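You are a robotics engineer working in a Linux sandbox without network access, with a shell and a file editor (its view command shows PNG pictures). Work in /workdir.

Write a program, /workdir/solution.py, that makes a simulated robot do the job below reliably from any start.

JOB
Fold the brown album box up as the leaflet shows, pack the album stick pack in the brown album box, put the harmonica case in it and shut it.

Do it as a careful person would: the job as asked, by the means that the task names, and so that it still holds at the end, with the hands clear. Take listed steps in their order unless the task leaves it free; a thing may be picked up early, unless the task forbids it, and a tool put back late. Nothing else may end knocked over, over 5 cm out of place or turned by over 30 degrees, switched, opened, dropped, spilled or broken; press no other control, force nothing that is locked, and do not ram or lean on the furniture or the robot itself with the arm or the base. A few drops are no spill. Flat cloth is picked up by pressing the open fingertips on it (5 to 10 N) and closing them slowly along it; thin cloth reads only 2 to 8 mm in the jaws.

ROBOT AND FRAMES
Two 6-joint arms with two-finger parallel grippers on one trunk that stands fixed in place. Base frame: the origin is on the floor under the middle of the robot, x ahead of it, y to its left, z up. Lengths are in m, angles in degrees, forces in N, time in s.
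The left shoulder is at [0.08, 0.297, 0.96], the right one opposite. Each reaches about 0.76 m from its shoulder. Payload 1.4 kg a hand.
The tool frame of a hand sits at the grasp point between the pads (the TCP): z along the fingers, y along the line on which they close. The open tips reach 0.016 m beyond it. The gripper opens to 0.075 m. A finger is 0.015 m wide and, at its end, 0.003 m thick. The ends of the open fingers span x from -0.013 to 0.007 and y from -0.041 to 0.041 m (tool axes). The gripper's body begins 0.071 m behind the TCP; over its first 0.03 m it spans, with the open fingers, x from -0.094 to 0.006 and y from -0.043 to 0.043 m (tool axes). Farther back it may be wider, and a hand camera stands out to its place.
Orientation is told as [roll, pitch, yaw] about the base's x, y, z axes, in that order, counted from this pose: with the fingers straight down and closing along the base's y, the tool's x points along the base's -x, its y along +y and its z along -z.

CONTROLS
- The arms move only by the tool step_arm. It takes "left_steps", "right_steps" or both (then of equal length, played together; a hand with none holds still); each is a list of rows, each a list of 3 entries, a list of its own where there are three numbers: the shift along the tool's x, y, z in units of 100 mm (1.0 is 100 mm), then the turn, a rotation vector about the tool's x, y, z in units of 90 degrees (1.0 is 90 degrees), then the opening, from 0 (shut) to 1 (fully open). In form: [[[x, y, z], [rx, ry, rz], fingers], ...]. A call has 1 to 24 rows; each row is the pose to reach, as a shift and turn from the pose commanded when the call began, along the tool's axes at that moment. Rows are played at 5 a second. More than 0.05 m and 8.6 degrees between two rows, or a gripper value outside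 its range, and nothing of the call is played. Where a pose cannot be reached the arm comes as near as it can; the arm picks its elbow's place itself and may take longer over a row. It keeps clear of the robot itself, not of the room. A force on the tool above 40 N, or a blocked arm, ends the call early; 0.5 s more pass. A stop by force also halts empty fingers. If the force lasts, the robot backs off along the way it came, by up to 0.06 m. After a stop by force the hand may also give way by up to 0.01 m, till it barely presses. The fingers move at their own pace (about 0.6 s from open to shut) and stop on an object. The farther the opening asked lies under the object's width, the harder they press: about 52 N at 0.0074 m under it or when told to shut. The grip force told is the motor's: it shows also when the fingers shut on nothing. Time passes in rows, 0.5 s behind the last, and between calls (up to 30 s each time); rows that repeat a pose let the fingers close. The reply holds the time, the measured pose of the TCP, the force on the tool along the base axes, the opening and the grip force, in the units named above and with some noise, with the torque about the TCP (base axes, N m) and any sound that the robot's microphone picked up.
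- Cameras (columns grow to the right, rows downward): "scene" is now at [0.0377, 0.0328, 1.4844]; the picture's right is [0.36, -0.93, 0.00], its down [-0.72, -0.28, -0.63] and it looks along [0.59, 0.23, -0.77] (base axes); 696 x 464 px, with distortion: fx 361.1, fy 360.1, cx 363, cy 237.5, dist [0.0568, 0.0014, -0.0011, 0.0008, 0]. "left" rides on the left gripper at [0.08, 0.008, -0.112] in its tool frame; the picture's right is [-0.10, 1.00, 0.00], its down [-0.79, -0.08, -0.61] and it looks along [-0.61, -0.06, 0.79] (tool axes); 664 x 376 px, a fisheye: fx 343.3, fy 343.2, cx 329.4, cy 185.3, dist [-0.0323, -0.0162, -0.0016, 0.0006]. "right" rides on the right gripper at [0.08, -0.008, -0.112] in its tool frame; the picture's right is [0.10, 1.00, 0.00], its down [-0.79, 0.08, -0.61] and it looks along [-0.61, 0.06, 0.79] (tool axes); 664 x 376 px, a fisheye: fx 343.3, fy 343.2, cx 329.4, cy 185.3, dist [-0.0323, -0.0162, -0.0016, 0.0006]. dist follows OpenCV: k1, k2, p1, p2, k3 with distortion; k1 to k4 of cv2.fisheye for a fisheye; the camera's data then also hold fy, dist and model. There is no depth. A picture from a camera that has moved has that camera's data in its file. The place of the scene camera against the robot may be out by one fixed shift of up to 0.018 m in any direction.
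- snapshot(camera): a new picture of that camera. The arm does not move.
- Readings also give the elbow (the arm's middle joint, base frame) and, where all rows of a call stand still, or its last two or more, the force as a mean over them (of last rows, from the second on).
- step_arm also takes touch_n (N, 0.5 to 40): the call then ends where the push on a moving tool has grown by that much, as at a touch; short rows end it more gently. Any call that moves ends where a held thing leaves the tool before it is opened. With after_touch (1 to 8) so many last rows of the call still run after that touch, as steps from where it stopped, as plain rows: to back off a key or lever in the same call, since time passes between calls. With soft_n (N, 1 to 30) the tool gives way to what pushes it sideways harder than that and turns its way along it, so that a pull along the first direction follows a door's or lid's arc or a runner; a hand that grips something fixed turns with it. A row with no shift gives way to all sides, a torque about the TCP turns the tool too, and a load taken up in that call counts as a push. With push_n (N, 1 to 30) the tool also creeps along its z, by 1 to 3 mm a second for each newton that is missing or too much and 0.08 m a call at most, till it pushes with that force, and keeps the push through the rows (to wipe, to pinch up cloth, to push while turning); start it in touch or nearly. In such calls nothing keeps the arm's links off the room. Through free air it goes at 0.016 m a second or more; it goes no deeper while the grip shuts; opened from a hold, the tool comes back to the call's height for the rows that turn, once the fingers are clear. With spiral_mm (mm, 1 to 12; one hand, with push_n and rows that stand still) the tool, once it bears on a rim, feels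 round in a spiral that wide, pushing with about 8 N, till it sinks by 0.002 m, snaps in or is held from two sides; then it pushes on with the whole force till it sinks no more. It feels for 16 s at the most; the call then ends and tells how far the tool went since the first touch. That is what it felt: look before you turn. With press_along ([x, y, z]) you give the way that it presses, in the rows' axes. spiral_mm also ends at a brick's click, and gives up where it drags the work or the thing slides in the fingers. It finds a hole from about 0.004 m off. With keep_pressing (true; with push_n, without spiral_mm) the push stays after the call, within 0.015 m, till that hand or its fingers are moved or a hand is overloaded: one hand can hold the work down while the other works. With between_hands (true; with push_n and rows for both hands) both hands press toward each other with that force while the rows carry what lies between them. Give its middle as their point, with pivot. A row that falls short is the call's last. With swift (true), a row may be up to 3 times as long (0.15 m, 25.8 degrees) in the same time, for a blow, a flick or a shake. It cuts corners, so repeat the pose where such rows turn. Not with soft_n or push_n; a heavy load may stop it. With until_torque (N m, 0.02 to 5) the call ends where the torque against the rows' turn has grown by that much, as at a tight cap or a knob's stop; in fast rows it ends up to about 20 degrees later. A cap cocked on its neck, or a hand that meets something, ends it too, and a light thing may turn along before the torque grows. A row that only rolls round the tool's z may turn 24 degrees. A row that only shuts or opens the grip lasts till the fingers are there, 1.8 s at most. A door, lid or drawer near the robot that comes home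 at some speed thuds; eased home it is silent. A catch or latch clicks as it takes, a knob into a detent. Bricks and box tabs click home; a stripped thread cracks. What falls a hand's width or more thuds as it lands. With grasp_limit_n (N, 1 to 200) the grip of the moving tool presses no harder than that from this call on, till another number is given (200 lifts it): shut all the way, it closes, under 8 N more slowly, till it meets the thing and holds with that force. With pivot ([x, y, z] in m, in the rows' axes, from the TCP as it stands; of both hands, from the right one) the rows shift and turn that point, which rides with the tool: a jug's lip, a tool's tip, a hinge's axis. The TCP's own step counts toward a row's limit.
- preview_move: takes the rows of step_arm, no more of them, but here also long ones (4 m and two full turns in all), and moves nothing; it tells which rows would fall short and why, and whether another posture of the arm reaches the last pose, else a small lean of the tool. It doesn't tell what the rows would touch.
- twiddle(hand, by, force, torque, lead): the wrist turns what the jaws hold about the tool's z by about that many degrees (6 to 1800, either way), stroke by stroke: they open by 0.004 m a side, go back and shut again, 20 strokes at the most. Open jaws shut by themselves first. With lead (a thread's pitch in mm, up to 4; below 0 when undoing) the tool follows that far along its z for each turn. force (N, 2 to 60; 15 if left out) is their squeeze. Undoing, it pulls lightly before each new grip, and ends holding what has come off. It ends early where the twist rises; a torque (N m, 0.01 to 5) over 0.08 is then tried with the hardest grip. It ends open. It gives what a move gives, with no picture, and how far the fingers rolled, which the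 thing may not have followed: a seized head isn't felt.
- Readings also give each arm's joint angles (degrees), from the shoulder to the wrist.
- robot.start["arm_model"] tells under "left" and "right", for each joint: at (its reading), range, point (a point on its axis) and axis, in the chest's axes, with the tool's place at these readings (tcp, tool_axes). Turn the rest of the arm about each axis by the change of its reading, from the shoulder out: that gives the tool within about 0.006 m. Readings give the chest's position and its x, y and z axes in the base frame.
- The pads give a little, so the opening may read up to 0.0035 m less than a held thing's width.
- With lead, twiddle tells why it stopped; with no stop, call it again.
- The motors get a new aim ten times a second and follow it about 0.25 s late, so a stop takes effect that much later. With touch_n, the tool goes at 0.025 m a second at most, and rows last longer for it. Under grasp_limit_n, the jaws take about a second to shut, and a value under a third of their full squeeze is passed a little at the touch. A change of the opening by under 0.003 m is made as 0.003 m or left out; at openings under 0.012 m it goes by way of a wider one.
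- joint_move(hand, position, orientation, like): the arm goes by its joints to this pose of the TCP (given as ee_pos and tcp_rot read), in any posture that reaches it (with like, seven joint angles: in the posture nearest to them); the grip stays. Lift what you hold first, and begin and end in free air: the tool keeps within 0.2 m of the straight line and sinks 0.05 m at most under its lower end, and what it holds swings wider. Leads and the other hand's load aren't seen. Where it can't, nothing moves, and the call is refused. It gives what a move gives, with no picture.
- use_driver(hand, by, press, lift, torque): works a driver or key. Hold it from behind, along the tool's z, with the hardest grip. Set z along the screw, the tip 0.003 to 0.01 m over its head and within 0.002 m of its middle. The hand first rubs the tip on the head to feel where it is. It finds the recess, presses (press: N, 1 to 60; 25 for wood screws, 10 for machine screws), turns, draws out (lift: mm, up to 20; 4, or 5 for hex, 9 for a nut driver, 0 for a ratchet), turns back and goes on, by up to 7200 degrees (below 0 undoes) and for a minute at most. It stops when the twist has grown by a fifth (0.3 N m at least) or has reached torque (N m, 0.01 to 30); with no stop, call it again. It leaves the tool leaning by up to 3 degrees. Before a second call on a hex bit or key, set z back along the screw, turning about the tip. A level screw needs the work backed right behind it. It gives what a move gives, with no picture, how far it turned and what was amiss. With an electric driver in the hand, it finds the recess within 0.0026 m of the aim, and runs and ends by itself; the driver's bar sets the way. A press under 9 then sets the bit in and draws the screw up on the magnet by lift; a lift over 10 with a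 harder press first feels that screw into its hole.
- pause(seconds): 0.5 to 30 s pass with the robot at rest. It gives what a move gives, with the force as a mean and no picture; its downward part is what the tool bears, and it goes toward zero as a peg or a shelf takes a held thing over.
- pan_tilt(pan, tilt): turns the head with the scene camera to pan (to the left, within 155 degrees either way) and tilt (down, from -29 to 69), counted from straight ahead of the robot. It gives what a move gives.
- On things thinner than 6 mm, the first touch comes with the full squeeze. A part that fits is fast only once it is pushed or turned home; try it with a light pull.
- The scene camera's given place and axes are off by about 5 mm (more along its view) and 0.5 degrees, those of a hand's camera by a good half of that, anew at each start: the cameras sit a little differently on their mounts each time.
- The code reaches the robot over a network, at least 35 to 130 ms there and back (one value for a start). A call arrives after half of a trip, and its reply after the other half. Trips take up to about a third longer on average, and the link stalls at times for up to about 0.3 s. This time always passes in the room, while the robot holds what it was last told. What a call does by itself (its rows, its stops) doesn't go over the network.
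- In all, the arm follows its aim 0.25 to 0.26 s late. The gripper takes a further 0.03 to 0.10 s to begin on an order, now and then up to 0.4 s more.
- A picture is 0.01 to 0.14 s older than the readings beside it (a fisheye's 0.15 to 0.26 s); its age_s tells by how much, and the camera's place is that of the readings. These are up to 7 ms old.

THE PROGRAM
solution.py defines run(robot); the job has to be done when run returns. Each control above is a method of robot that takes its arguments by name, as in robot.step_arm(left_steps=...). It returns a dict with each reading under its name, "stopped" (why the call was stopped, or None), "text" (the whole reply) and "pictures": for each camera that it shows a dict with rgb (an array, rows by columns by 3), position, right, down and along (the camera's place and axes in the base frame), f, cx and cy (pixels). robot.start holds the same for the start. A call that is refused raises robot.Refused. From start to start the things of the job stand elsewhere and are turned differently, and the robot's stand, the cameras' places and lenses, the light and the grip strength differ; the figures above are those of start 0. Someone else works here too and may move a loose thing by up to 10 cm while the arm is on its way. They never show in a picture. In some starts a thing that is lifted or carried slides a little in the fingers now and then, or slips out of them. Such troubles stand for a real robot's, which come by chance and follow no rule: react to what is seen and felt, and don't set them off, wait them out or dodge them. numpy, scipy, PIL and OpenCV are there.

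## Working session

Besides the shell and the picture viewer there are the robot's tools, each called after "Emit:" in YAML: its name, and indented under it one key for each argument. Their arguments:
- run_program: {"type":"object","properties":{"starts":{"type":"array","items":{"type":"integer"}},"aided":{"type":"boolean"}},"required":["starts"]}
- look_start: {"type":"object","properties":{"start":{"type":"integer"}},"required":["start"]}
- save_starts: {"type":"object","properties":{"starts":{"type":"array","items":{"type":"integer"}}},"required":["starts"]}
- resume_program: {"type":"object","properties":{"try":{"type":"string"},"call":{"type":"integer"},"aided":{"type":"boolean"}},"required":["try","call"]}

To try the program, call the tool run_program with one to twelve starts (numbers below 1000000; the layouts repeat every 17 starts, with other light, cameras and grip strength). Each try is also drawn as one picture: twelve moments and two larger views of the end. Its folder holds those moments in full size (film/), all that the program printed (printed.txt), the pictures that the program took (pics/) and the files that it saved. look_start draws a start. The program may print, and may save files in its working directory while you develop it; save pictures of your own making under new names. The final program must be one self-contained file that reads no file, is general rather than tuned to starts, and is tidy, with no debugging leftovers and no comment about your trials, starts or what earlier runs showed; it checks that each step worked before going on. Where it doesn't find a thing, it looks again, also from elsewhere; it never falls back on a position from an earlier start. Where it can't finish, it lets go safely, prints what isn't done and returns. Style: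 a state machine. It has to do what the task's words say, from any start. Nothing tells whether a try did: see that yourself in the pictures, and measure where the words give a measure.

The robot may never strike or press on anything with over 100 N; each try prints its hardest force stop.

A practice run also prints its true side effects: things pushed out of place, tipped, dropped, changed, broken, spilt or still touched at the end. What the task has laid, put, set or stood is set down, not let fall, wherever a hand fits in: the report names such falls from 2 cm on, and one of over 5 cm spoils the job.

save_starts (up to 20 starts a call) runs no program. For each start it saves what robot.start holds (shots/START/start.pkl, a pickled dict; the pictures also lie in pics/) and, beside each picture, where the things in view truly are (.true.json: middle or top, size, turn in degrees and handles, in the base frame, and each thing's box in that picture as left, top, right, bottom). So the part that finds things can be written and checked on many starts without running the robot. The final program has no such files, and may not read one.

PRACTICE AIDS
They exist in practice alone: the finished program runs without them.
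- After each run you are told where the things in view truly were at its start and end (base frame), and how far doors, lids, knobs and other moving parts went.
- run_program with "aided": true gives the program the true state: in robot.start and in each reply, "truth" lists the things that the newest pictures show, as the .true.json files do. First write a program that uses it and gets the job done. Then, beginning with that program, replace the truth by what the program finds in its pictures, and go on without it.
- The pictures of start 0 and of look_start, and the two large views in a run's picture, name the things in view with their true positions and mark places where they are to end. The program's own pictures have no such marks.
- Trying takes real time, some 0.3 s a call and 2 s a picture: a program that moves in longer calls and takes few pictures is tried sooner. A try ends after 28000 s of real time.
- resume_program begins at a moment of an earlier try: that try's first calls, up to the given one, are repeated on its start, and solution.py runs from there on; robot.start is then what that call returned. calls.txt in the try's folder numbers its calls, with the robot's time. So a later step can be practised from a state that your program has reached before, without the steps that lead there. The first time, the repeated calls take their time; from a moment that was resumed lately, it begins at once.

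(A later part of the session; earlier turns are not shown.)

```bash
cd /workdir/dev; for f in f1.py f1t.py f2.py f3.py; do echo "#### $f"; cat $f; done
```

```text
#### f1.py

LENGTH = {"side": 49.2, "wing": 42.2, "flap": 43.3, "inner": 52.3, "front": 49.0, "back": 48.9}
WIDE = 75.0
PRESS = 17


class Straddle:
    """A hand set across a crease; places are (out, up) in mm from the middle of the crease."""

    def __init__(self, frames, crease, along, flip, lean, afloat=False):
        parent, point, out, _ = PANELS[crease]
        self.out = frames[0][0] @ (*out, 0)
        self.axis = np.cross(self.out, EZ)
        self.origin = frames[1][0] + (frames[0][0] @ (*point, THICK / 2) + self.axis * along) / 1000
        if afloat:
            R, offset = (part[NAMES.index(parent)] for part in frames)
            self.origin = offset + R @ ((*point, THICK / 2) + self.axis @ frames[0][0] * along) / 1000
            self.slope = np.arcsin((R @ (*out, 0))[2]) / RAD
        self.length, self.flip = LENGTH[crease.split()[0]], flip
        self.upright = rot(self.out * lean) @ np.array([-flip * self.axis, flip * self.out, -EZ]).T
        self.corner = -0.0055 * np.sign(self.upright[2, 0].round(2))

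    def edge(self, angle):
        """The lower corner of the panel's free edge."""
        return np.array([self.length * cos(angle) + 1.5 * sin(angle), self.length * sin(angle) - 1.5 * cos(angle)])

    def pose(self, place, aside, tilt, gap, press=0, inward=0, twist=0, squeeze=0):
        """The point of the fingers' end that lies `aside` mm outward of their middle is at `place`."""
        return Pose(self.origin + (self.out * place[0] + EZ * place[1]) / 1000, rot(self.axis * tilt) @ self.upright,
                    gap / 1000, (self.corner, self.flip * aside / 1000, TIP_Z), -EZ * press - self.out * inward,
                    -self.axis * twist, max(gap - squeeze, 0) / 1000)

    def heel(self, depth, tilt, gap, up=0, **loads):
        """The inner finger stands `depth` mm inside the crease."""
        return self.pose((-depth - 3, 1.5 + up), -gap / 2 - 3, tilt, gap, **loads)

    def toe(self, place, tilt, gap, **loads):
        """The outer fingertip is at `place`."""
        return self.pose(place, gap / 2, tilt, gap, **loads)

    def depth(self, angle):
        """How far inside the crease the inner finger can stand with the outer one clear of the edge."""
        return min(WIDE - self.edge(angle)[0] - 7, self.length + 6)

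    def measure(self, at):
        return np.array([(at - self.origin) @ self.out, (at - self.origin)[2]]) * 1000


def stand(arm, grip, angle):
    """Sets the open hand down across the crease; gives where the inner finger stands and the pose."""
    depth = grip.depth(angle)
    arm.glide(grip.heel(depth, -2.3, WIDE, 8))
    pose = grip.heel(depth, -2.3, WIDE, press=3, twist=0.12)
    arm.glide(pose, speed=0.02)
    depth = -grip.measure(arm.here(pose.point).at)[0] - 3
    return depth, grip.heel(depth, -2.3, WIDE, press=3, twist=0.12)


def lift(arm, grip, angle, top):
    reach = grip.edge(angle)[0]
    arm.glide(grip.toe((reach + 7, 8 + grip.edge(angle)[1]), -4.5, WIDE), grip.toe((reach + 7, 5), -4.5, WIDE))
    arm.glide(grip.toe((reach + 7, -1.5), -4.5, WIDE, press=2.5), grip.toe((reach - 2, -1.5), -4.5, WIDE, press=2, inward=1), speed=0.02); rep('  nudged')
    now = grip.measure(arm.here(grip.toe((0, 0), 0, WIDE).point).at)[0]
    grip.origin = grip.origin + grip.out * min(0, now - reach) / 1000
    depth = WIDE - max(now, reach)
    last = grip.heel(depth, -3.5, WIDE, press=3, twist=0.12)
    angles = np.arange(angle, 100.0)
    x, z = grip.edge(angles) + [[depth + 3], [-1.5]]
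    overlap = max(0.0, z[0] + 3)
    spans = np.sqrt(x * x + z * z - overlap ** 2)
    tilts = (np.arctan2(z, x) - np.arctan2(overlap, spans)) / RAD
    way = [grip.heel(depth, -2.3, WIDE, press=20, twist=0.2),
           grip.heel(depth, -2.3, spans[0] - 3, press=20, twist=0.2, inward=4, squeeze=15)]
    arm.glide(*way, dwell=4, start=last, grasp_limit_n=17); rep('  squeezed')
    slack = arm.width * 1000 - (spans[0] - 3)
    rise = [grip.heel(depth, t, np.interp(t, tilts[:tilts.argmax()], spans[:tilts.argmax()]) - 3 + slack, press=21, inward=3, squeeze=3 + (t + 2.3) / 8)
            for t in np.linspace(-2.3, top, 5)[1:]]
    arm.glide(*rise, start=way[-1], spin=45, grasp_limit_n=200); rep('  tilted')
    loose = grip.heel(depth, top, WIDE, press=6)
    arm.glide(loose, dwell=2, start=rise[-1])
    arm.glide(grip.heel(depth, 0, WIDE, press=1), grip.heel(depth, 0, WIDE, 35), start=loose)


def scoop(arm, grip, angle, top):
    reach, height = grip.edge(angle)
    bite, middle = height, 0.62 * grip.length * cos(angle)
    gap = 2 * (reach + 7 - middle)
    arm.glide(grip.pose((middle, 35), 0, -3, gap), grip.pose((middle, 10), 0, -3, gap))
    last = grip.pose((middle, 1), 0, -3, gap, press=4)
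    arm.glide(last, speed=0.02); rep('  down')
    last = grip.pose((middle, 1), 0, -3, gap / 2, press=4, squeeze=WIDE)
    arm.glide(last, start=last, dwell=7, grasp_limit_n=20); rep('  shut')
    way = []
    for a in np.linspace(angle + 12, 90, 9):
        x, z = grip.edge(a)
        way.append(grip.toe((x, z - bite), 0, bite * cos(a) / sin(a) + 3 / sin(a), press=3, squeeze=10))
    arm.glide(*way, start=last, speed=0.025, grasp_limit_n=200); last = way[-1]; rep('  scooped')
    r = grip.length - bite
    way = [grip.pose((-r * sin(t), r * cos(t)), 0, t, 3, press=2, squeeze=3) for t in (0, top / 2, top)]
    arm.glide(*way, start=last); rep('  tilted')
    back = [grip.pose((-r * sin(t), r * cos(t)), 0, t, 3, squeeze=3) for t in (top / 2, 0)]
    arm.glide(*back, grip.pose((10, r + 3), 0, 0, 45), grip.pose((14, 62), 0, 0, 55), start=way[-1], speed=0.04)


def iron(arm, grip, angle, top, goal):
    depth, last = stand(arm, grip, angle)
    foot = np.array([-depth - 3, 1.5])
    if depth * cos(top) < grip.length:
        goal = min(goal, 88 + top + np.arcsin(depth * cos(top) / grip.length) / RAD)
    way = [grip.heel(depth, -2.3, WIDE, press=PRESS), grip.heel(depth, -2.3, depth + grip.edge(angle)[0] + 3, press=PRESS)]
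    for a in np.append(np.arange(angle, goal - 2, 4), goal):
        tilt = np.clip(max((a - angle) * 0.4, (a - 65) * 0.65) - 1, 0, top)
        x, z = grip.edge(a) - foot
        span = x * cos(tilt) + z * sin(tilt)
        if a > 90 + tilt:
            x, z = grip.edge(a) * (1 - 9 / grip.length) - foot
            tilt = min(tilt, np.arctan2(z, x) / RAD)
            span = ((depth + 3) * sin(a) + 1.5 * cos(a) + 1.5) / sin(a - tilt)
        way.append(grip.heel(depth, tilt, span - 3, press=PRESS, squeeze=1))
    arm.glide(*way[:2], start=last, grasp_limit_n=8); rep('  stand')
    for k in range(2, len(way), 8):
        arm.glide(*way[k:k + 8], start=way[k - 1]); rep('  iron %.0f w %.0f' % (angle + 4 * (min(k + 8, len(way)) - 3), way[min(k + 7, len(way) - 1)].width * 1e3))
    arm.rig.call('pause', seconds=6); rep('  kept d %.0f goal %.0f' % (depth, goal))
    away = [grip.heel(depth, tilt, span - 3 + (WIDE - span + 3) * k / 4, press=10) for k in range(1, 5)]
    arm.glide(*away, grip.heel(depth, 0, WIDE, press=2), grip.heel(depth, 0, WIDE, 60), start=way[-1], grasp_limit_n=200)


class Ear:
    """A hand that takes an ear from above and swings it about its upright crease."""

    def __init__(self, frames, crease, flip):
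        parent, point, out, _ = PANELS[crease]
        R, offset = (part[NAMES.index(parent)] for part in frames)
        self.out = R @ (*out, 0)
        self.axis = np.cross(self.out, R[:, 2])
        self.up = self.axis * np.sign(self.axis[2])
        self.origin = offset + R @ (np.sign(point[0]) * 127, point[1], THICK / 2) / 1000
        self.flip = flip

    def pose(self, angle, gap, up=0, turn=None, squeeze=0, press=0):
        out = rot(self.axis * angle) @ self.out
        x = rot(self.axis * (angle if turn is None else turn)) @ self.out * self.flip
        R = np.array([x, np.cross(-self.up, x), -self.up]).T
        return Pose(self.origin + (out * (40 + 5 * self.flip) + self.up * up) / 1000, R, gap / 1000, push=-EZ * press,
                    aim=max(gap - squeeze, 0) / 1000)


def swing(arm, ear, angle, first, goal, hold=5, press=3):
    arm.glide(ear.pose(angle, 45, 40, first), ear.pose(angle, 45, 0, first), dwell=1)
    held = ear.pose(first, 3, squeeze=3)
    arm.glide(ear.pose((angle + first) / 2, 20, 0, first), held, dwell=2, speed=0.03, grasp_limit_n=200); rep('  held')
    way = [ear.pose(a, 3, squeeze=3, press=press) for a in np.linspace(first, goal, 12)]
    arm.glide(*way, start=held, spin=42); rep('  swung')
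    arm.rig.call('pause', seconds=hold); rep('  kept')
    rest = goal * 0.57
    arm.glide(*[ear.pose(a, 3, squeeze=3, press=press) for a in np.linspace(goal, max(rest, first), 5)], start=way[-1], spin=42)
    arm.glide(ear.pose(rest, 30, 0, max(rest, first)), ear.pose(rest, 30, 0, max(rest, first)), ear.pose(rest, 30, 50, max(rest, first)))


def polar(r, a):
    return r * np.array([cos(a), sin(a)])


def lip_point(front, lip, s):
    """A point of the inner wall, s mm from its crease, with the front wall and itself at these slopes."""
    return polar(48.9, front) + polar(6.5, front + 0.25 * (lip - front)) + polar(s, lip)


def track(arm, way, along, start=None, limit=0.02, **options):
    """Follows the poses one by one and makes up for how far the tool trails in one direction."""
    for pose in way:
        last = pose.but(at=pose.at + along * arm.lead)
        arm.glide(last, start=start, **options)
        arm.lead = np.clip(arm.lead + 0.8 * (pose.at - arm.here(pose.point).at) @ along, -limit, limit)
        start = last
        rep('   lead %.0f' % (arm.lead * 1e3))
    return last


class Wall:
    """A hand that holds a side wall from above and pitches the box about its front or back crease."""

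    def __init__(self, frames, side, y, flip, lean):
        self.R, self.origin = frames[0][0], frames[1][0]
        self.point = np.array([side * HALF_X, y, 30.0])
        self.axes = rot(-EX * lean) @ np.array([-flip * EY, -flip * EX, -EZ]).T

    def pose(self, pitch, gap=3, back=0, press=0, squeeze=3):
        hinge, turn = np.array([0, -np.sign(pitch) * HALF_Y, THICK / 2]), rot(EX * pitch)
        at = hinge + turn @ (self.point + EZ * back - hinge)
        return Pose(self.origin + self.R @ at / 1000, self.R @ turn @ self.axes, gap / 1000, push=-EZ * press,
                    aim=max(gap - squeeze, 0) / 1000)


def seize(arm, wall):
    arm.glide(wall.pose(0, 45, 45), wall.pose(0, 45), dwell=1)
    arm.glide(wall.pose(0), dwell=4, grasp_limit_n=200); rep('  seized')


def rock(arm, wall, pitch):
    way = [wall.pose(p, press=2) for p in np.linspace(0, pitch, 9)]
    arm.glide(*way, spin=25); rep('  pitched')
    arm.rig.view('scene')
    arm.rig.call('pause', seconds=5); rep('  kept')
    arm.glide(*way[::-1], wall.pose(0, press=8), start=way[-1], spin=25); rep('  level')


def sweep(arm, grip, holder, wall, pitch=30):
    def tip(place, tilt, gap=0, **k): return grip.pose(place, -gap / 2 - 1.5, tilt, gap, **k)
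    def touch(f, l, s): return lip_point(f, l, s) + polar(3, l - 90)
    def hinge(p): return polar(2 * HALF_Y, p) - (2 * HALF_Y, 0)
    def astride(place, tilt, **k):
        return tip(place, tilt, max(9.5, (6 - place[0]) / cos(tilt) - 1.5), **k)
    pitches, taken = np.linspace(0, pitch, 6), holder.here().at
    holder.glide(*[wall.pose(-p, press=1) for p in pitches], spin=25); rep('  nose up')
    start = polar(107, pitch - 2) - polar(30, 65) + hinge(pitch)
    arm.glide(tip(start + (45, 50), -35), tip(start + (16, 0), -35)); rep('  behind')
    arm.lead = 0
    middle = touch(65, 70, 28) + hinge(pitch)
    way = [tip((start + middle) / 2 + (5, 5), -35, inward=0.2), tip(middle, -30, inward=0.4), tip(touch(78, 86, 30) + hinge(pitch), -20, inward=0.7)]
    last = track(arm, way, grip.out, speed=0.04, limit=0.012)
    plans = {arm: [], holder: []}; held = wall.pose(-pitch, press=1)
    for p in np.linspace(pitch, 0, 16)[1:]:
        goals = tip(touch(78, 86, 30) + hinge(p) + (arm.lead * 1000, 0), -20, inward=1 - p / 100), wall.pose(-p, press=1)
        for a, goal, before in zip((arm, holder), goals, (last, held)):
            command = a.command
            if plans[a]: a.command = plans[a][-1][:2]
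            plans[a] += a.plan([goal], 1, 100, before)
            a.command = command
        last, held = goals
    arm.rig.play(plans); holder.glide(wall.pose(0, press=14), start=held); rep('  level')
    grip.origin = grip.origin + (holder.here().at - taken) * (1, 1, 0)
    force, before = 1.5, 0
    for _ in range(30):
        place = grip.measure(arm.here(tip((0, 0), 0, arm.width * 1000).point).at)
        slope = np.arctan2(place[1] - 49, place[0] + (3 if place[1] > 49 else 6.5)) / RAD % 360 + 4
        rep('  slope %.0f force %.1f' % (slope, force))
        if slope > 238:
            break
        force = np.clip(force + (1.5 if slope - before < 9 else -0.7), 2, 9)
        before, l = slope, min(slope + 20, 262)
        place = polar(6.5, min(l, 180)) + (0, 49) + polar(np.interp(l, (150, 200), (30, 36)), l) + polar(3, l - 90)
        push = dict(inward=force * sin(l - 15), press=-force * cos(l - 15))
        tilt = np.interp(l, (160, 210), (-15, 0))
        pose = tip(place, tilt, np.interp(l, (130, 175), (0, 62)), **push)
        arm.glide(pose, start=last, speed=0.04)
        last = pose
    save(arm.rig, 'hooked')
    height = min(place[1], 16)
    wide = grip.measure(arm.here(tip((0, 0), 0, arm.width * 1000).point).at)[0]
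    arm.glide(tip((wide, height), 0, 1.5 - wide, press=5, inward=-3), grip.pose((-3.2, 14), 0, 0, 9.5, squeeze=9.5, press=5), dwell=5, start=last, speed=0.03); rep('  squeezed')
    P(arm.rig.reply['text'])
    arm.glide(grip.pose((-6, 16), 0, 0, 36), dwell=3); rep('  opened')
    arm.glide(grip.pose((-6, 130), 0, 0, 36))


def scoop2(arm, grip, angle, first, top):
    """Gets the outer finger under the raised edge, closes on the panel and turns it up."""
    height = (grip.origin[2] - TABLE) * 1000 - 1.5
    bite = min((grip.length + 4) * sin(angle - first), (height + grip.edge(angle)[1] - 0.5) / cos(first))

    def pose(a, tilt, spare=0, up=0, **loads):
        sunk = np.clip(grip.edge(a)[1] - grip.edge(angle)[1], 0, height) - np.interp(a, (65, 100), (0, height + 5))
        lean = np.array([-sin(tilt), cos(tilt)])
        gap = (bite * cos(a - tilt) + 3) / sin(a - tilt)
        return grip.toe(grip.edge(a) - (0, sunk) + lean * (up - bite) + (spare, 0), tilt, gap + spare, **loads)

    arm.glide(pose(angle, first, 8, 40), pose(angle, first, 8, 8))
    arm.glide(pose(angle, first, 8), speed=0.03); rep('  down')
    last = pose(angle, first, 0)
    arm.glide(last, speed=0.02, grasp_limit_n=200); rep('  touch')
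    for part in np.split(np.linspace(angle, 90 + top, 25)[1:], 4):
        way = [pose(a, max(first, a - 90), squeeze=3) for a in part]
        arm.glide(*way, start=last, speed=0.03); last = way[-1]; rep('  scooped %.0f' % part[-1])
    rest = 0.52 * (90 + top)
    back = [pose(a, max(first, a - 90), squeeze=3).but(at=last.at) for a in (90 + top,)]
    r = grip.length - bite
    back = [grip.pose((-r * sin(t), r * cos(t) + 5), 0, t, 3, squeeze=3) for t in (top / 2, 0, first / 2)]
    arm.glide(*back, grip.toe((grip.edge(rest)[0] + 8, 28), first / 2, 45), grip.toe((grip.edge(rest)[0] + 12, 62), 0, 55), start=last, speed=0.04)
#### f1t.py

CUR = {}
def rep(tag):
    rig, arm, g, c = CUR['rig'], CUR['arm'], CUR.get('grip'), CUR['crease']; w = arm.width
    s = ''
    if g: s = 'B%s A%s th %.0f' % (g.measure(arm.here((g.corner, -g.flip * w / 2, TIP_Z)).at).round(), g.measure(arm.here((g.corner, g.flip * w / 2, TIP_Z)).at).round(), rotvec(arm.tool()[1] @ g.upright.T) @ g.axis)
    P(rig.n, tag, s, 'w %.0f g %.0f' % (w * 1e3, rig.reply[arm.hand + '_grip_force']), ' '.join(x for x in tstate(rig.reply).split() if x.startswith((short(c) + '=', 'box')) or c in ('inner', 'front', 'lid')))
def fold(rig, hand, crease, along, want, top=28):
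    b = rig.belief; arm = rig.arms[hand]; CUR.update(rig=rig, arm=arm, crease=crease)
    room, flip, lean = max((min(joint_room(hand, q.tcp, q.R) for q in (Straddle(b.frames(), crease, along, f, l).heel(22, t, 70) for t in (0, top))) - abs(l), f, l) for f in (1, -1) for l in (0,)); P(crease, 'room %.0f' % room, flip, lean)
    g = Straddle(b.frames(), crease, along, flip, lean); arm.jump(g.heel(22, 0, 75, 100))
    for k in range(8):
        angle = b.angles()[crease] + (b.angles()['top'] if crease == 'inner' else 0)
        if angle > want - 3: break
        g = Straddle(b.frames(), crease, along, flip, lean); arm.glide(g.heel(g.depth(angle), 0, 75, 25 + g.edge(angle)[1]), dwell=1)
        b.loosen(b.part['box'], [3, 3, 1.5]); SEEN[hand] = 1; look(rig, hand); rig.off = b.box - truepose(things(rig.reply['truth']))
        g = CUR['grip'] = Straddle(b.frames(), crease, along, flip, lean)
        if angle < 14: lift(arm, g, angle, max(21, top))
        elif angle < 38: scoop(arm, g, angle, min(top, 28))
        else: iron(arm, g, angle, top, want + 75)
        mirror(rig, True); rep('stroke %d' % k)
    arm.glide(g.heel(22, 0, 75, 100))
def drag(rig, hand, at, goal):
    b = rig.belief; arm = rig.arms[hand]; p = W(b, *at, 3); v = p - ROOT[hand]; R = ori(np.arctan2(v[1], v[0]) / RAD); box = b.box.copy()
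    arm.jump(Pose(p + EZ * 0.08, R, 0.075)); arm.glide(Pose(p + EZ * 0.01, R, 0.075)); last = Pose(p, R, 0.075, push=-EZ * 8); arm.glide(last, speed=0.02)
    F = CARD.frames(goal, {}); q = F[1][0] + F[0][0] @ np.array([*at, 3]) / 1000; g = Pose(q, rot(EZ * (goal[2] - box[2])) @ R, 0.075, push=-EZ * 8 + unit(q - p) * 4)
    arm.glide(g, start=last, speed=0.05, spin=20); arm.glide(g.but(push=-EZ), g.but(at=q + EZ * 0.08, push=0 * EZ), start=g); mirror(rig, True); P('dragged', goal, tstate(rig.reply))

def save(rig, tag):
    b = rig.belief; P('CHECKPOINT', tag, rig.n, tstate(rig.reply))
    pickle.dump((b.x, b.cov, b.mount, rig.off, rig.n, dict(SEEN), [{k: v for k, v in vars(a).items() if k != 'rig'} for a in rig.arms.values()]), open('state_%s.pkl' % tag, 'wb'))
def restore(robot, blob):
    import base64
    x, cov, mount, off, n, seen, arms = pickle.loads(base64.b64decode(blob)); rig = Rig.__new__(Rig); rig.robot = robot; rig.reply = robot.start
    b = rig.belief = Belief(dict(robot.start, pictures={h: dict(right=EX, down=EY, along=EZ, position=EX) for h in ROOT})); b.x, b.cov, b.mount, rig.off, rig.n = x, cov, mount, off, n; SEEN.update(seen)
    rig.arms = {h: Arm(h, rig) for h in ROOT}
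    for a, d in zip(rig.arms.values(), arms): vars(a).update(d)
    return rig, b
HULL = np.array([(x, y, z) for x in (-0.092, 0.007) for y in (-0.04, 0.04) for z in (-0.071, -0.15)] + [(0.1, y, z) for y in (-0.025, 0.025) for z in (-0.1, -0.14)])
def plat(q):
    p = HULL @ q.R.T + q.tcp
    return np.maximum(p[:, 0] - 0.168, p[:, 2] - 0.88).min() * 1000
def ear(rig, hand, crease, goal=160, **k):
    b = rig.belief; arm = rig.arms[hand]; CUR.update(rig=rig, arm=arm, crease=crease, grip=None); angle = b.angles()[crease]; opts = []
    for f in (1, -1):
        e = Ear(b.frames(), crease, f); ts = np.arange(angle, goal + 1, 4.); ok = np.array([min(joint_room(hand, q.tcp, q.R), plat(q)) > 7 for q in (e.pose(t, 3) for t in ts)])
        if ok[:12].any():
            i = ok.argmax(); j = i + np.append(~ok[i:], True).argmax() - 1; opts.append((ts[j] - 0.01 * ts[i], f, ts[i], ts[j]))
    _, flip, first, goal = max(opts); P(crease, flip, first, goal)
    arm.jump(Ear(b.frames(), crease, flip).pose(angle, 75, 70, first)); rig.call('pause', seconds=0.5)
    b.loosen(b.part['box'], [3, 3, 1.5]); look(rig, hand, True); rig.off = b.box - truepose(things(rig.reply['truth']))
    swing(arm, Ear(b.frames(), crease, flip), angle, first, goal, **k); mirror(rig, True); rep('let go')
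def best(hand, make, options):
    return max((min(joint_room(hand, q.tcp, q.R) for q in make(*o)) * 1.0, o) for o in options)

def wall_grip(b, pitch):
    def room(side, y, f, l):
        w = Wall(b.frames(), side, y, f, l); ps = [w.pose(p) for p in (0, pitch / 2, pitch)]
        return min(min(joint_room('left', q.tcp, q.R), plat(q)) for q in ps)
    return max((min(room(s, y, f, l), 20) - abs(l - 15) / 10, (s, y, f, l)) for s in (1,) for y in (28,) for f in (1, -1) for l in range(0, 21, 5))
def front(rig, part=0):
    b = rig.belief; L, R = rig.arms['left'], rig.arms['right']; CUR.update(rig=rig, arm=R, crease='front', grip=None)
    mk = lambda f, l, al: Straddle(b.frames(), 'front', al, f, l)
    room, o = max((min(min(joint_room('right', q.tcp, q.R) for q in (mk(f, l, 0).pose(p, 0, t, 20) for p, t in (((75, 100), -35), ((-10, 160), -20), ((0, 80), -15), ((-20, 50), -20), ((0, 25), 0)))), 25) - abs(l) / 2, (f, l, 0)) for f in (1, -1) for l in range(-25, 26, 5)); P('front', room, o)
    if part == 0:
        park(rig, 'left')
        for tilt, roll in ((0, 0), (0, 60), (10, -50)):
            q = mk(*o).pose((60, 130), 0, tilt, 75); R.jump(q.but(R=q.R @ rot(EZ * roll * 0.5))); rig.call('pause', seconds=0.5); look(rig, 'right', True)
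        R.jump(mk(*o).pose((170, 170), 0, -30, 0))
        room, w = wall_grip(b, -30); P('wall', room, w); w = Wall(b.frames(), *w)
        L.jump(w.pose(0, 45, 80)); seize(L, w)
    CUR['grip'] = mk(*o); sweep(R, mk(*o), L, w)
    h = L.here(); L.glide(h.but(width=0.04, push=0 * EZ), dwell=3); L.glide(h.but(width=0.04, push=0 * EZ, at=h.at + EZ * 0.08)); mirror(rig, True); R.glide(Pose([0.3, -0.15, 0.92], ori(30), 0.075), speed=0.15)

def afloat(rig, hand, crease, along, goal, first=-22):
    b = rig.belief; arm = rig.arms[hand]; CUR.update(rig=rig, arm=arm, crease=crease); angle = b.angles()[crease]
    room, flip = max((min(joint_room(hand, q.tcp, q.R) for q in (Straddle(b.frames(), crease, along, f, 0).heel(22, t, 70) for t in ((first, 20) if angle < 38 else (0, 32)))), f) for f in (1, -1)); P(crease, 'room %.0f' % room, flip)
    g = Straddle(b.frames(), crease, along, flip, 0); arm.jump(g.heel(22, 0, 75, 110))
    arm.glide(g.heel(g.depth(angle), 0, 75, 55 + g.edge(angle)[1]), dwell=1)
    b.loosen(b.part['box'], [3, 3, 1.5]); SEEN[hand] = 1; look(rig, hand, True); rig.off = b.box - truepose(things(rig.reply['truth']))
    g = CUR['grip'] = Straddle(b.frames(), crease, along, flip, 0, angle < 38)
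    if angle < 38: scoop2(arm, g, angle + g.slope, min(first + angle + g.slope, 0), 20)
    else: iron(arm, g, angle, 32, goal)
    arm.glide(g.heel(22, 0, 75, 110)); mirror(rig, True); P('  ->', tstate(rig.reply))
ITEM = {'album stick pack': (85, 50, 18), 'harmonica case': (108, 36, 23)}
def held(at, yaw, lean, gap, **k): return Pose(at, ori(yaw, lean), gap / 1000, **k)
def pack(rig, name, X, Y):
    b = rig.belief; t = TRUE[name]; size = ITEM[name]; p = np.array([*t['centre'][:2], TABLE + 0.007]); q = W(b, X, Y, 10)
    opts = [(min(15, *(joint_room(h, w.tcp, w.R) for w in (held(p, t['yaw'] + f, l, 0), held(p + EZ * 0.08, t['yaw'] + f, l, 0), held(q, b.box[2] + 90 + g, l, 0), held(q + EZ * 0.08, b.box[2] + 90 + g, l, 0)))) - abs(l) / 10, h, f, g, l) for h in ROOT for f in (0, 180) for g in (0, 180) for l in range(-20, 45, 5)]
    room, h, f, g, l = max(opts); P(name, max(opts)); arm = rig.arms[h]; park(rig, 'left' if h == 'right' else 'right'); y0, y1 = t['yaw'] + f, b.box[2] + 90 + g
    arm.jump(held(p + EZ * 0.09, y0, l, 75)); t = things(rig.reply['truth']).get(name, t); p[:2] = t['centre'][:2]; y0 = t['yaw'] + f; P(t['centre'], t['yaw'])
    arm.glide(held(p + EZ * 0.05, y0, l, 75), held(p, y0, l, 75)); arm.glide(held(p, y0, l, size[1], aim=0), dwell=6, grasp_limit_n=20); P('grip', arm.width, rig.reply[h + '_grip_force'])
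    arm.glide(held(p + EZ * 0.075, y0, l, size[1], aim=0)); P('felt', arm.felt()); arm.glide(held(q + EZ * 0.075, y1, l, size[1], aim=0), speed=0.15, spin=40)
    arm.glide(held(q + EZ * 0.012, y1, l, size[1], aim=0)); arm.glide(held(q, y1, l, size[1], aim=0, push=-EZ * 3), speed=0.03); P('set', arm.width, inbox(b, arm.here().at))
    arm.glide(held(q, y1, l, size[1] + 12), dwell=3, grasp_limit_n=200); arm.glide(held(q + EZ * 0.1, y1, l, size[1] + 12))
    t = things(rig.reply['truth']).get(name); P('now', t and (inbox(b, np.array(t['centre'])), t['yaw'] - b.box[2]))
def haul(rig, hand, goal):
    b = rig.belief; arm = rig.arms[hand]; box = b.box.copy()
    def at(pose, up, gap, f, l, **k):
        F = CARD.frames(pose, {}); return Pose(F[1][0] + F[0][0] @ np.array([-96.6, 0, 28 + up]) / 1000, ori(pose[2] + 90 + f, l), gap / 1000, **k)
    room, f, l = max((min(15, *(joint_room(hand, w.tcp, w.R) for w in (at(box, 0, 0, f, l), at(goal, 0, 0, f, l)))) - abs(l) / 10, f, l) for f in (0, 180) for l in range(-25, 30, 5)); P('haul', room, f, l)
    arm.jump(at(box, 90, 30, f, l)); arm.glide(at(box, 35, 30, f, l), at(box, 0, 30, f, l)); arm.glide(at(box, 0, 3, f, l, aim=0), dwell=3, grasp_limit_n=200)
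    arm.glide(*[at(box + (goal - box) * k, 0, 3, f, l, aim=0) for k in np.linspace(0, 1, 6)[1:]], spin=25); arm.glide(at(goal, 0, 25, f, l), dwell=2); arm.glide(at(goal, 90, 25, f, l)); mirror(rig, True); P('hauled', goal, tstate(rig.reply))
#### f2.py

def lidrep(rig, tag):
    L = rig.arms['left']; g = CUR['g']
    P(rig.n, tag, 'tip', g.measure(L.here().at).round(), 'felt', np.array([L.felt() @ g.out, L.felt()[2]]), ' '.join(x for x in tstate(rig.reply).split() if x.split('=')[0] in ('back', 'lid', 'flap', 'wL', 'wR', 'inner', 'beL', 'beR') or 'box' in x))
def pickflip(b, hand, crease, along, places, leans=(0,)):
    return max((min(20, min(joint_room(hand, q.tcp, q.R) for q in (Straddle(b.frames(), crease, along, f, l).pose(p, 0, t, 0) for p, t in places))) - abs(l) / 3, f, l) for f in (1, -1) for l in leans)
def lid_at(total, s):
    back = min(90, 0.7 * total)
    return polar(48.9, back) + polar(s, total) + polar(1.5, total - 90)
def lid(rig):
    b = rig.belief; L, R = rig.arms['left'], rig.arms['right']
    o = pickflip(b, 'right', 'front', 0, (((-3, 50), -35), ((-3, 65), -45)), range(-25, 26, 5)); P('front', o); h = Straddle(b.frames(), 'front', 0, *o[1:])
    o = pickflip(b, 'left', 'back', 0, (((205, 0), -50), ((20, 140), -35), ((-100, 70), -15), ((-140, 50), -15)), range(-25, 26, 5)); P('back', o); g = CUR['g'] = Straddle(b.frames(), 'back', 0, *o[1:])
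    L.jump(g.pose((225, 110), 0, -40, 0))
    R.jump(h.pose((-3, 110), 0, -35, 0)); R.glide(h.pose((-3, 60), 0, -35, 0), dwell=2); R.glide(h.pose((-3, 50), 0, -35, 0, press=12), speed=0.02); P('holder', h.measure(R.here().at))
    def tip(place, tilt, **k): return g.pose(place, -3, tilt, 0, **k)
    L.glide(tip((222, 15), -50)); L.glide(tip((222, 3), -50, press=1), speed=0.02); lidrep(rig, 'down')
    last = tip((197, 3), -50, press=1, inward=1.5); L.glide(last, speed=0.02); lidrep(rig, 'touch')
    for total in (10, 20, 30, 45, 60, 75, 90, 105, 120, 130, 140, 150, 158):
        s = np.interp(total, (0, 25, 60, 110, 160), (146, 143, 128, 85, 95)); tilt = np.interp(total, (30, 90, 170), (-50, -35, -15))
        under = np.interp(total, (0, 25, 60), (5, 6, 0))
        f = np.interp(total, (0, 30, 110), (0.5, 1, 2))
        pose = tip(lid_at(total, s) + polar(under, total - 90), tilt, inward=f * sin(total) + (total < 25), press=-f * cos(total)); L.glide(pose, start=last, speed=0.06); last = pose; lidrep(rig, 'lid %d' % total)
        if total in (60, 130): rig.view('scene')
    rig.view('scene'); save(rig, 'ajar')
    return g, h, last
def run(robot):
    rig, b = restore(robot, BLOB); L, R = rig.arms['left'], rig.arms['right']
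    g, h, last = lid(rig)
    R.glide(h.pose((30, 75), 0, -35, 0), h.pose((120, 130), 0, -35, 0)); lidrep(rig, 'holder off')
    for total, f in ((163, 2), (168, 3), (174, 5), (180, 8)):
        pose = g.pose(lid_at(total, 95), -3, -15, 0, press=f); L.glide(pose, start=last, speed=0.04); last = pose; lidrep(rig, 'lid %d' % total)
    rig.view('scene'); rig.view('right')
    L.glide(g.pose((-60, 150), -3, -15, 0), speed=0.04); lidrep(rig, 'off'); rig.view('scene')
#### f3.py
def together(rig, ways, starts):
    return rig.play({arm: arm.plan(way, 0.05, 40, starts[arm]) for arm, way in ways.items()})
class Servo:
    def __init__(s, rig): s.rig = rig; s.lead = {}; s.last = {}
    def go(s, goals, gain=0.7, limit=0.025):
        aims = {a: p.but(at=p.at + s.lead.setdefault(a, np.zeros(3))) for a, p in goals.items()}
        together(s.rig, {a: [p] for a, p in aims.items()}, {a: s.last.get(a) for a in aims}); s.last.update(aims)
        for a, p in goals.items():
            e = p.at - a.here(p.point).at; e = e * max(0, 1 - 0.001 / (np.linalg.norm(e) + 1e-9))
            s.lead[a] = np.clip(s.lead[a] + gain * e, -limit, limit)
def lid_at(total, s):
    return polar(48.9, min(90, 0.85 * total)) + polar(s, total) + polar(1.5, total - 90)
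```

```bash
cd /workdir/dev; for f in r1.py r2.py r3.py r4.py r5.py; do echo "#### $f"; cat $f; done; ls scans | head -30; ls ../runs | tail -30
```

```text
#### r1.py
def run(robot):
    rig, b = setup(robot); mirror(rig, True)
    drag(rig, 'left', (0, 0), np.array([415, 165, 5.]) if b.box[2] < 10 else b.box + [-10, -30, 0])
    for c in ('side L', 'side R'): fold(rig, 'left', c, 0, 93)
    save(rig, 'sides')
    for c in ('front ear L', 'front ear R', 'back ear L', 'back ear R'): ear(rig, 'left', c)
    save(rig, 'ears')
    park(rig, 'left'); rig.view('scene'); P(tstate(rig.reply))
#### r2.py
def run(robot):
    rig, b = restore(robot, BLOB); L, R = rig.arms['left'], rig.arms['right']
    afloat(rig, 'left', 'wing R', -15, 0); park(rig, 'left')
    haul(rig, 'right', np.array([485, 50, 12.])); park(rig, 'right')
    afloat(rig, 'left', 'wing L', 15, 0)
    afloat(rig, 'left', 'flap', 0, 0)
    save(rig, 'scooped')
    afloat(rig, 'left', 'wing L', 15, 168)
    afloat(rig, 'left', 'wing R', -15, 168)
    save(rig, 'wings')
    afloat(rig, 'left', 'flap', 0, 155)
    save(rig, 'flap')
    park(rig, 'left'); rig.view('scene'); P(tstate(rig.reply))
#### r3.py
def together(rig, ways, starts):
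    return rig.play({arm: arm.plan(way, 0.05, 40, starts[arm]) for arm, way in ways.items()})
class Servo:
    def __init__(s, rig): s.rig = rig; s.lead = {}; s.last = {}
    def go(s, goals, gain=0.7, limit=0.025):
        aims = {a: p.but(at=p.at + s.lead.setdefault(a, np.zeros(3))) for a, p in goals.items()}
        together(s.rig, {a: [p] for a, p in aims.items()}, {a: s.last.get(a) for a in aims}); s.last.update(aims)
        for a, p in goals.items():
            e = p.at - a.here(p.point).at; e = e * max(0, 1 - 0.001 / (np.linalg.norm(e) + 1e-9))
            s.lead[a] = np.clip(s.lead[a] + gain * e, -limit, limit)
def lid_at(total, s):
    return polar(48.9, min(90, 0.85 * total)) + polar(s, total) + polar(1.5, total - 90)
def run(robot):
    rig, b = restore(robot, BLOB); L, R = rig.arms['left'], rig.arms['right']
    h = Straddle(b.frames(), 'front', 0, -1, 10); g = CUR['g'] = Straddle(b.frames(), 'back', 0, 1, -5)
    L.jump(g.pose((250, 110), 0, -40, 0))
    R.jump(h.pose((-3, 110), 0, -40, 0)); R.glide(h.pose((-3, 60), 0, -40, 0), dwell=2); R.glide(h.pose((-3, 50), 0, -40, 0, press=12), speed=0.02); P('holder', h.measure(R.here().at))
    def tip(place, tilt, gap=0, **k): return g.pose(place, -gap / 2 - 3, tilt, gap, **k)
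    L.glide(tip((245, 40), -50), tip((232, 12), -50)); L.glide(tip((228, 3), -50, press=2), speed=0.02); lidrep(rig, 'down')
    last = tip((197, 3), -50, press=1, inward=1.5); L.glide(last, speed=0.02); lidrep(rig, 'touch')
    def on_lid(total, inward=0):
        s = np.interp(total, (0, 25, 60, 90, 120), (146, 143, 128, 90, 52)); tilt = np.interp(total, (30, 90), (-50, -33))
        under = np.interp(total, (0, 25, 60), (5, 6, 0)); f = np.interp(total, (0, 30, 90, 120), (0.5, 1, 1.5, 3))
        return tip(lid_at(total, s) + polar(under, total - 90), tilt, np.interp(total, (105, 135), (0, 60)), inward=f * sin(total) + (total < 25) + inward, press=-f * cos(total))
    for part in ((10, 20, 30), (45, 60), (75, 90), (105, 120), (135,)):
        way = [on_lid(t) for t in part]; L.glide(*way, start=last, speed=0.06); last = way[-1]; lidrep(rig, 'lid %d' % part[-1])
        if things(rig.reply['truth'])['back wall']['now'] < 10: return
    R.glide(h.pose((15, 66), 0, -40, 0), h.pose((70, 100), 0, -45, 0)); lidrep(rig, 'holder off')
    sv = Servo(rig); sv.last[L] = last
    for t in (143, 150, 155, 155): sv.go({L: on_lid(t)}); lidrep(rig, 'lid %d' % t)
    rig.view('scene'); rig.view('right'); mirror(rig, True); save(rig, 'ajar'); a = b.angles(); total = a['back'] + a['lid']
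    h = Straddle(b.frames(), 'front', 0, -1, 10)
    def on_flap(total, flap, r, f=0):
        p = lid_at(total, 153.1) + polar(r, total + flap) + polar(1.5, total + flap - 90)
        return h.pose((-p[0] - 163.4, p[1]), -1.5, -45, 0, inward=f)
    R.glide(on_flap(total, 30, 45), on_flap(total, 45, 34), speed=0.04)
    for flap in (55, 65, 75, 85, 95, 103, 108):
        f = np.interp(flap, (50, 95), (0, 3))
        sv.go({R: on_flap(total, flap, np.interp(flap, (55, 100), (33, 27)), f), L: on_lid(155, f)}); lidrep(rig, 'flap %d' % flap); P('    ', h.measure(R.here().at), R.felt() @ h.out, sv.lead[R] * 1e3, sv.lead[L] * 1e3)
    for d in (4, 8, 11):
        sv.go({R: on_flap(total + d, 108 - d / 3, 27, 3), L: on_lid(155 + d, 3)}); lidrep(rig, 'down %d' % d); P('    ', h.measure(R.here().at), R.felt() @ h.out)
    rig.view('scene')
    together(rig, {R: [h.pose((15, 65), 0, -45, 0)], L: [on_lid(166).but(push=-EZ * 5)]}, sv.last); lidrep(rig, 'off'); save(rig, 'tucked')
    R.glide(h.pose((100, 130), 0, -45, 0)); last = on_lid(166).but(push=-EZ * 5)
    for total, f in ((174, 6), (180, 8), (180, 12)):
        pose = on_lid(total).but(push=-EZ * f); L.glide(pose, start=last, speed=0.04); last = pose; lidrep(rig, 'lid %d' % total)
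    L.glide(tip((-48, 58), -33, 72), tip((-48, 150), -33, 72), start=last, speed=0.04); lidrep(rig, 'off'); rig.view('scene'); rig.call('pause', seconds=20); lidrep(rig, 'later')
#### r4.py

def run(robot):
    rig, b = restore(robot, BLOB); L, R = rig.arms['left'], rig.arms['right']
    g = CUR['g'] = Straddle(b.frames(), 'back', 0, 1, -5); h = Straddle(b.frames(), 'front', 0, -1, 10)
    def tip(place, tilt, gap=0, **k): return g.pose(place, -gap / 2 - 3, tilt, gap, **k)
    def on_lid(total, inward=0): return tip(lid_at(total, 52), -33, 60, inward=3 * sin(total) + inward, press=-3 * cos(total))
    a = b.angles(); total = a['back'] + a['lid']; sv = Servo(rig); sv.last[L] = on_lid(155); sv.lead[L] = np.array([-6.4, 3.1, -3.1]) / 1000; sv.last[L].at += sv.lead[L]
    def on_flap(total, flap, r, f=0):
        p = lid_at(total, 153.1) + polar(r, total + flap) + polar(1.5, total + flap - 90)
        return h.pose((-p[0] - 163.4, p[1]), -1.5, -45, 0, inward=f)
    R.glide(on_flap(total, 30, 45), on_flap(total, 45, 34), speed=0.04)
    def show(t): lidrep(rig, t); P('    ', h.measure(R.here().at), '%.1f' % (R.felt() @ h.out))
    for flap in (60, 80, 100):
        f = np.interp(flap, (50, 95), (0, 3.5))
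        sv.go({R: on_flap(total, flap, np.interp(flap, (55, 100), (33, 28)), f), L: on_lid(155, f)}); show('flap %d' % flap)
    for d, z in ((0, 86), (4, 76), (8, 66), (11, 58)):
        sv.go({R: h.pose((-23, z), -1.5, -45, 0, inward=4), L: on_lid(155 + d, 4)}); show('down %d' % d)
    rig.view('scene')
    together(rig, {R: [h.pose((15, 65), 0, -45, 0)], L: [on_lid(168).but(push=-EZ * 5)]}, sv.last); lidrep(rig, 'off'); save(rig, 'tucked')
    R.glide(h.pose((100, 130), 0, -45, 0)); last = on_lid(168).but(push=-EZ * 5)
    for total, f in ((174, 6), (180, 8), (180, 12)):
        pose = on_lid(total).but(push=-EZ * f); L.glide(pose, start=last, speed=0.04); last = pose; lidrep(rig, 'lid %d' % total)
    L.glide(tip((-48, 58), -33, 72), tip((-48, 150), -33, 72), start=last, speed=0.04); lidrep(rig, 'off'); rig.view('scene'); rig.call('pause', seconds=20); lidrep(rig, 'later')
#### r5.py
def run(robot):
    rig, b = restore(robot, BLOB); L, R = rig.arms['left'], rig.arms['right']; rig.n = 303
    R.command = R.read(); L.command = L.read(); mirror(rig, True)
    grip = Straddle(b.frames(), 'front', 0, -1, 25); CUR.update(rig=rig, arm=R, crease='front', grip=grip); rep('start')
    R.glide(grip.pose((-8, 6), 0, 0, 30), grip.pose((-8, 70), 0, 0, 30)); rep('up')
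    R.glide(grip.pose((-8, 110), 0, 0, 75), dwell=2); rig.view('right')
    R.glide(grip.pose((-3, 70), 0, 0, 0), dwell=3); R.glide(grip.pose((-3, 56), 0, 0, 0), dwell=1)
    last = None
    for f in (2, 5, 8, 11, 14, 17, 20):
        p = grip.pose((-3, 51), 0, 0, 0, press=f); R.glide(p, dwell=2, start=last, speed=0.02); last = p; rep('press %d' % f)
        if 'click' in rig.reply['text']: break
    R.glide(grip.pose((-3, 51), 0, 0, 0), grip.pose((-8, 110), 0, 0, 75), start=last); rep('open'); rig.view('right')
0.pkl
1.pkl
10.pkl
11.pkl
12.pkl
13.pkl
14.pkl
15.pkl
16.pkl
2.pkl
3.pkl
4.pkl
5.pkl
6.pkl
7.pkl
8.pkl
9.pkl
019_start7
020_start10
020_start13
021_start10
021_start13
022_start13
023_start13
024_start13
025_start13
026_start13
027_start13
028_start13
029_start13
030_start13
031_start13
032_start13
033_start13
034_start13
035_start13
036_start13
037_start13
038_start13
039_start13
040_start13
041_start13
042_start13
043_start13
044_start13
045_start13
046_start13
```

```bash
cd /workdir/dev; ls old old/src_a; ls ../runs/046_start13 ../runs/045_start13; for r in 033 034 035 036 037 038 039 040 041 042 043 044 045 046; do echo "$r: $(ls ../runs/${r}_start13 | tr '\n' ' ' | cut -c1-150)"; done; W=200 ./lg 046; W=200 N=60 ./lg 045
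```

```text
old:
src_a

old/src_a:
10_geom.py
20_card.py
30_est.py
35_find.py
40_arm.py
../runs/045_start13:
calls.txt
film
film.png
log.txt
printed.txt
solution.py

../runs/046_start13:
calls.txt
film
film.png
log.txt
pics
printed.txt
solution.py
033: calls.txt film film.png log.txt pics printed.txt solution.py state_front.pkl 
034: calls.txt film film.png log.txt printed.txt solution.py 
035: calls.txt film film.png log.txt printed.txt solution.py 
036: calls.txt film film.png log.txt pics printed.txt solution.py state_flap.pkl state_wingR.pkl 
037: calls.txt film film.png log.txt pics printed.txt solution.py state_packed.pkl v340_left.png v352_left.png v359_left.png v368_left.png 
038: calls.txt film film.png log.txt pics printed.txt solution.py state_flap.pkl state_scooped.pkl state_wings.pkl v340_left.png v359_left.png v370_left.pn
039: calls.txt film film.png log.txt pics printed.txt solution.py state_flap.pkl state_scooped.pkl state_wings.pkl v340_left.png v362_left.png v375_left.pn
040: calls.txt film film.png log.txt pics printed.txt solution.py state_ajar.pkl 
041: calls.txt film film.png log.txt pics printed.txt solution.py state_tucked.pkl 
042: calls.txt film film.png log.txt pics printed.txt solution.py state_ajar.pkl 
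043: calls.txt film film.png log.txt pics printed.txt solution.py state_ajar.pkl state_tucked.pkl 
044: calls.txt film film.png log.txt pics printed.txt solution.py state_tucked.pkl 
045: calls.txt film film.png log.txt printed.txt solution.py 
046: calls.txt film film.png log.txt pics printed.txt solution.py 
303 start B[-24.   5.] A[6. 5.] th 0 w 29 g 0 back=9 front=90 inner=102 beL=89 feL=90 sL=89 lid=-1 beR=89 feR=90 wR=1 sR=91 top=77 box(373,204,27,z1,t0)
304 up B[-28.  44.] A[ 2. 44.] th -1 w 30 g 0 back=9 front=90 inner=102 beL=89 feL=90 sL=89 lid=-1 beR=89 feR=90 wR=1 sR=91 top=77 box(373,204,27,z1,t0)
309 press 2 B[-19.  34.] A[-19.  34.] th -2 w 0 g 45 back=9 front=90 inner=101 beL=89 feL=90 sL=89 lid=-1 beR=89 feR=90 wR=1 sR=91 top=78 box(373,207,28,z1,t0)
310 press 5 B[-21.  28.] A[-21.  28.] th -2 w 0 g 45 back=9 front=90 inner=100 beL=89 feL=90 sL=89 lid=-1 beR=89 feR=90 wR=1 sR=91 top=79 box(373,206,27,z1,t0)
  TEXT 311 heard: click, click
311 press 8 B[-24.  15.] A[-24.  15.] th -2 w 0 g 45 back=9 front=90 inner=98 beL=89 feL=90 sL=89 lid=-1 beR=89 feR=90 wR=1 sR=91 top=80 box(373,204,27,z1,t0)
312 open B[-68.  86.] A[ 7. 83.] th -2 w 75 g 0 back=9 front=90 inner=98 beL=89 feL=90 sL=89 lid=-1 beR=89 feR=90 wR=1 sR=91 top=80 box(378,197,28,z3,t1)
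291 start B[-24.   6.] A[2. 6.] th -0 w 26 g 1 back=9 front=88 inner=84 beL=89 feL=89 sL=88 lid=-1 beR=89 feR=90 wR=1 sR=90 top=78 box(373,201,27,z1,t0)
292 aim 21 21.4 B[-27.   5.] A[-6.  4.] th -1 w 21 g 4 back=9 front=89 inner=86 beL=89 feL=90 sL=88 lid=-1 beR=89 feR=90 wR=1 sR=90 top=79 box(372,202,28,z1,t0)
294 aim 18 17.6 B[-27.   6.] A[-9.  5.] th -3 w 18 g 1 back=9 front=90 inner=107 beL=89 feL=90 sL=88 lid=-1 beR=89 feR=90 wR=1 sR=91 top=70 box(373,203,27,z1,t0)
295 aim 15 15.0 B[-24.   6.] A[-9.  6.] th -2 w 15 g 2 back=9 front=90 inner=107 beL=89 feL=90 sL=88 lid=-1 beR=89 feR=90 wR=1 sR=91 top=70 box(373,203,27,z1,t0)
296 aim 12 12.5 B[-22.   6.] A[-10.   5.] th -2 w 12 g 3 back=9 front=90 inner=107 beL=89 feL=90 sL=88 lid=-1 beR=89 feR=90 wR=1 sR=91 top=70 box(373,203,27,z1,t0)
297 aim 9 9.9 B[-20.   6.] A[-10.   6.] th -2 w 10 g 16 back=9 front=90 inner=109 beL=89 feL=90 sL=88 lid=-1 beR=89 feR=90 wR=1 sR=91 top=70 box(373,203,27,z1,t0)
298 aim 6 9.0 B[-19.   6.] A[-10.   6.] th -2 w 9 g 30 back=9 front=90 inner=108 beL=89 feL=90 sL=88 lid=-1 beR=89 feR=90 wR=1 sR=91 top=72 box(373,203,27,z1,t0)
299 aim 3 9.0 B[-19.   6.] A[-10.   6.] th -2 w 9 g 30 back=9 front=90 inner=108 beL=89 feL=90 sL=88 lid=-1 beR=89 feR=90 wR=1 sR=91 top=72 box(373,203,27,z1,t0)
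300 aim 6 9.0 B[-19.   6.] A[-10.   6.] th -2 w 9 g 30 back=9 front=90 inner=108 beL=89 feL=90 sL=88 lid=-1 beR=89 feR=90 wR=1 sR=91 top=72 box(373,203,27,z1,t0)
301 aim 9 9.0 B[-19.   6.] A[-10.   6.] th -2 w 9 g 24 back=9 front=90 inner=104 beL=89 feL=90 sL=89 lid=-1 beR=89 feR=90 wR=1 sR=91 top=76 box(373,203,28,z1,t0)
302 aim 12 11.8 B[-22.   6.] A[-10.   6.] th -2 w 12 g 0 back=9 front=90 inner=102 beL=89 feL=90 sL=89 lid=-1 beR=89 feR=90 wR=1 sR=91 top=77 box(373,203,27,z1,t0)
303 open B[-27.   6.] A[3. 7.] th 0 w 29 g 0 back=9 front=90 inner=102 beL=89 feL=90 sL=89 lid=-1 beR=89 feR=90 wR=1 sR=91 top=77 box(373,204,27,z1,t0)
```

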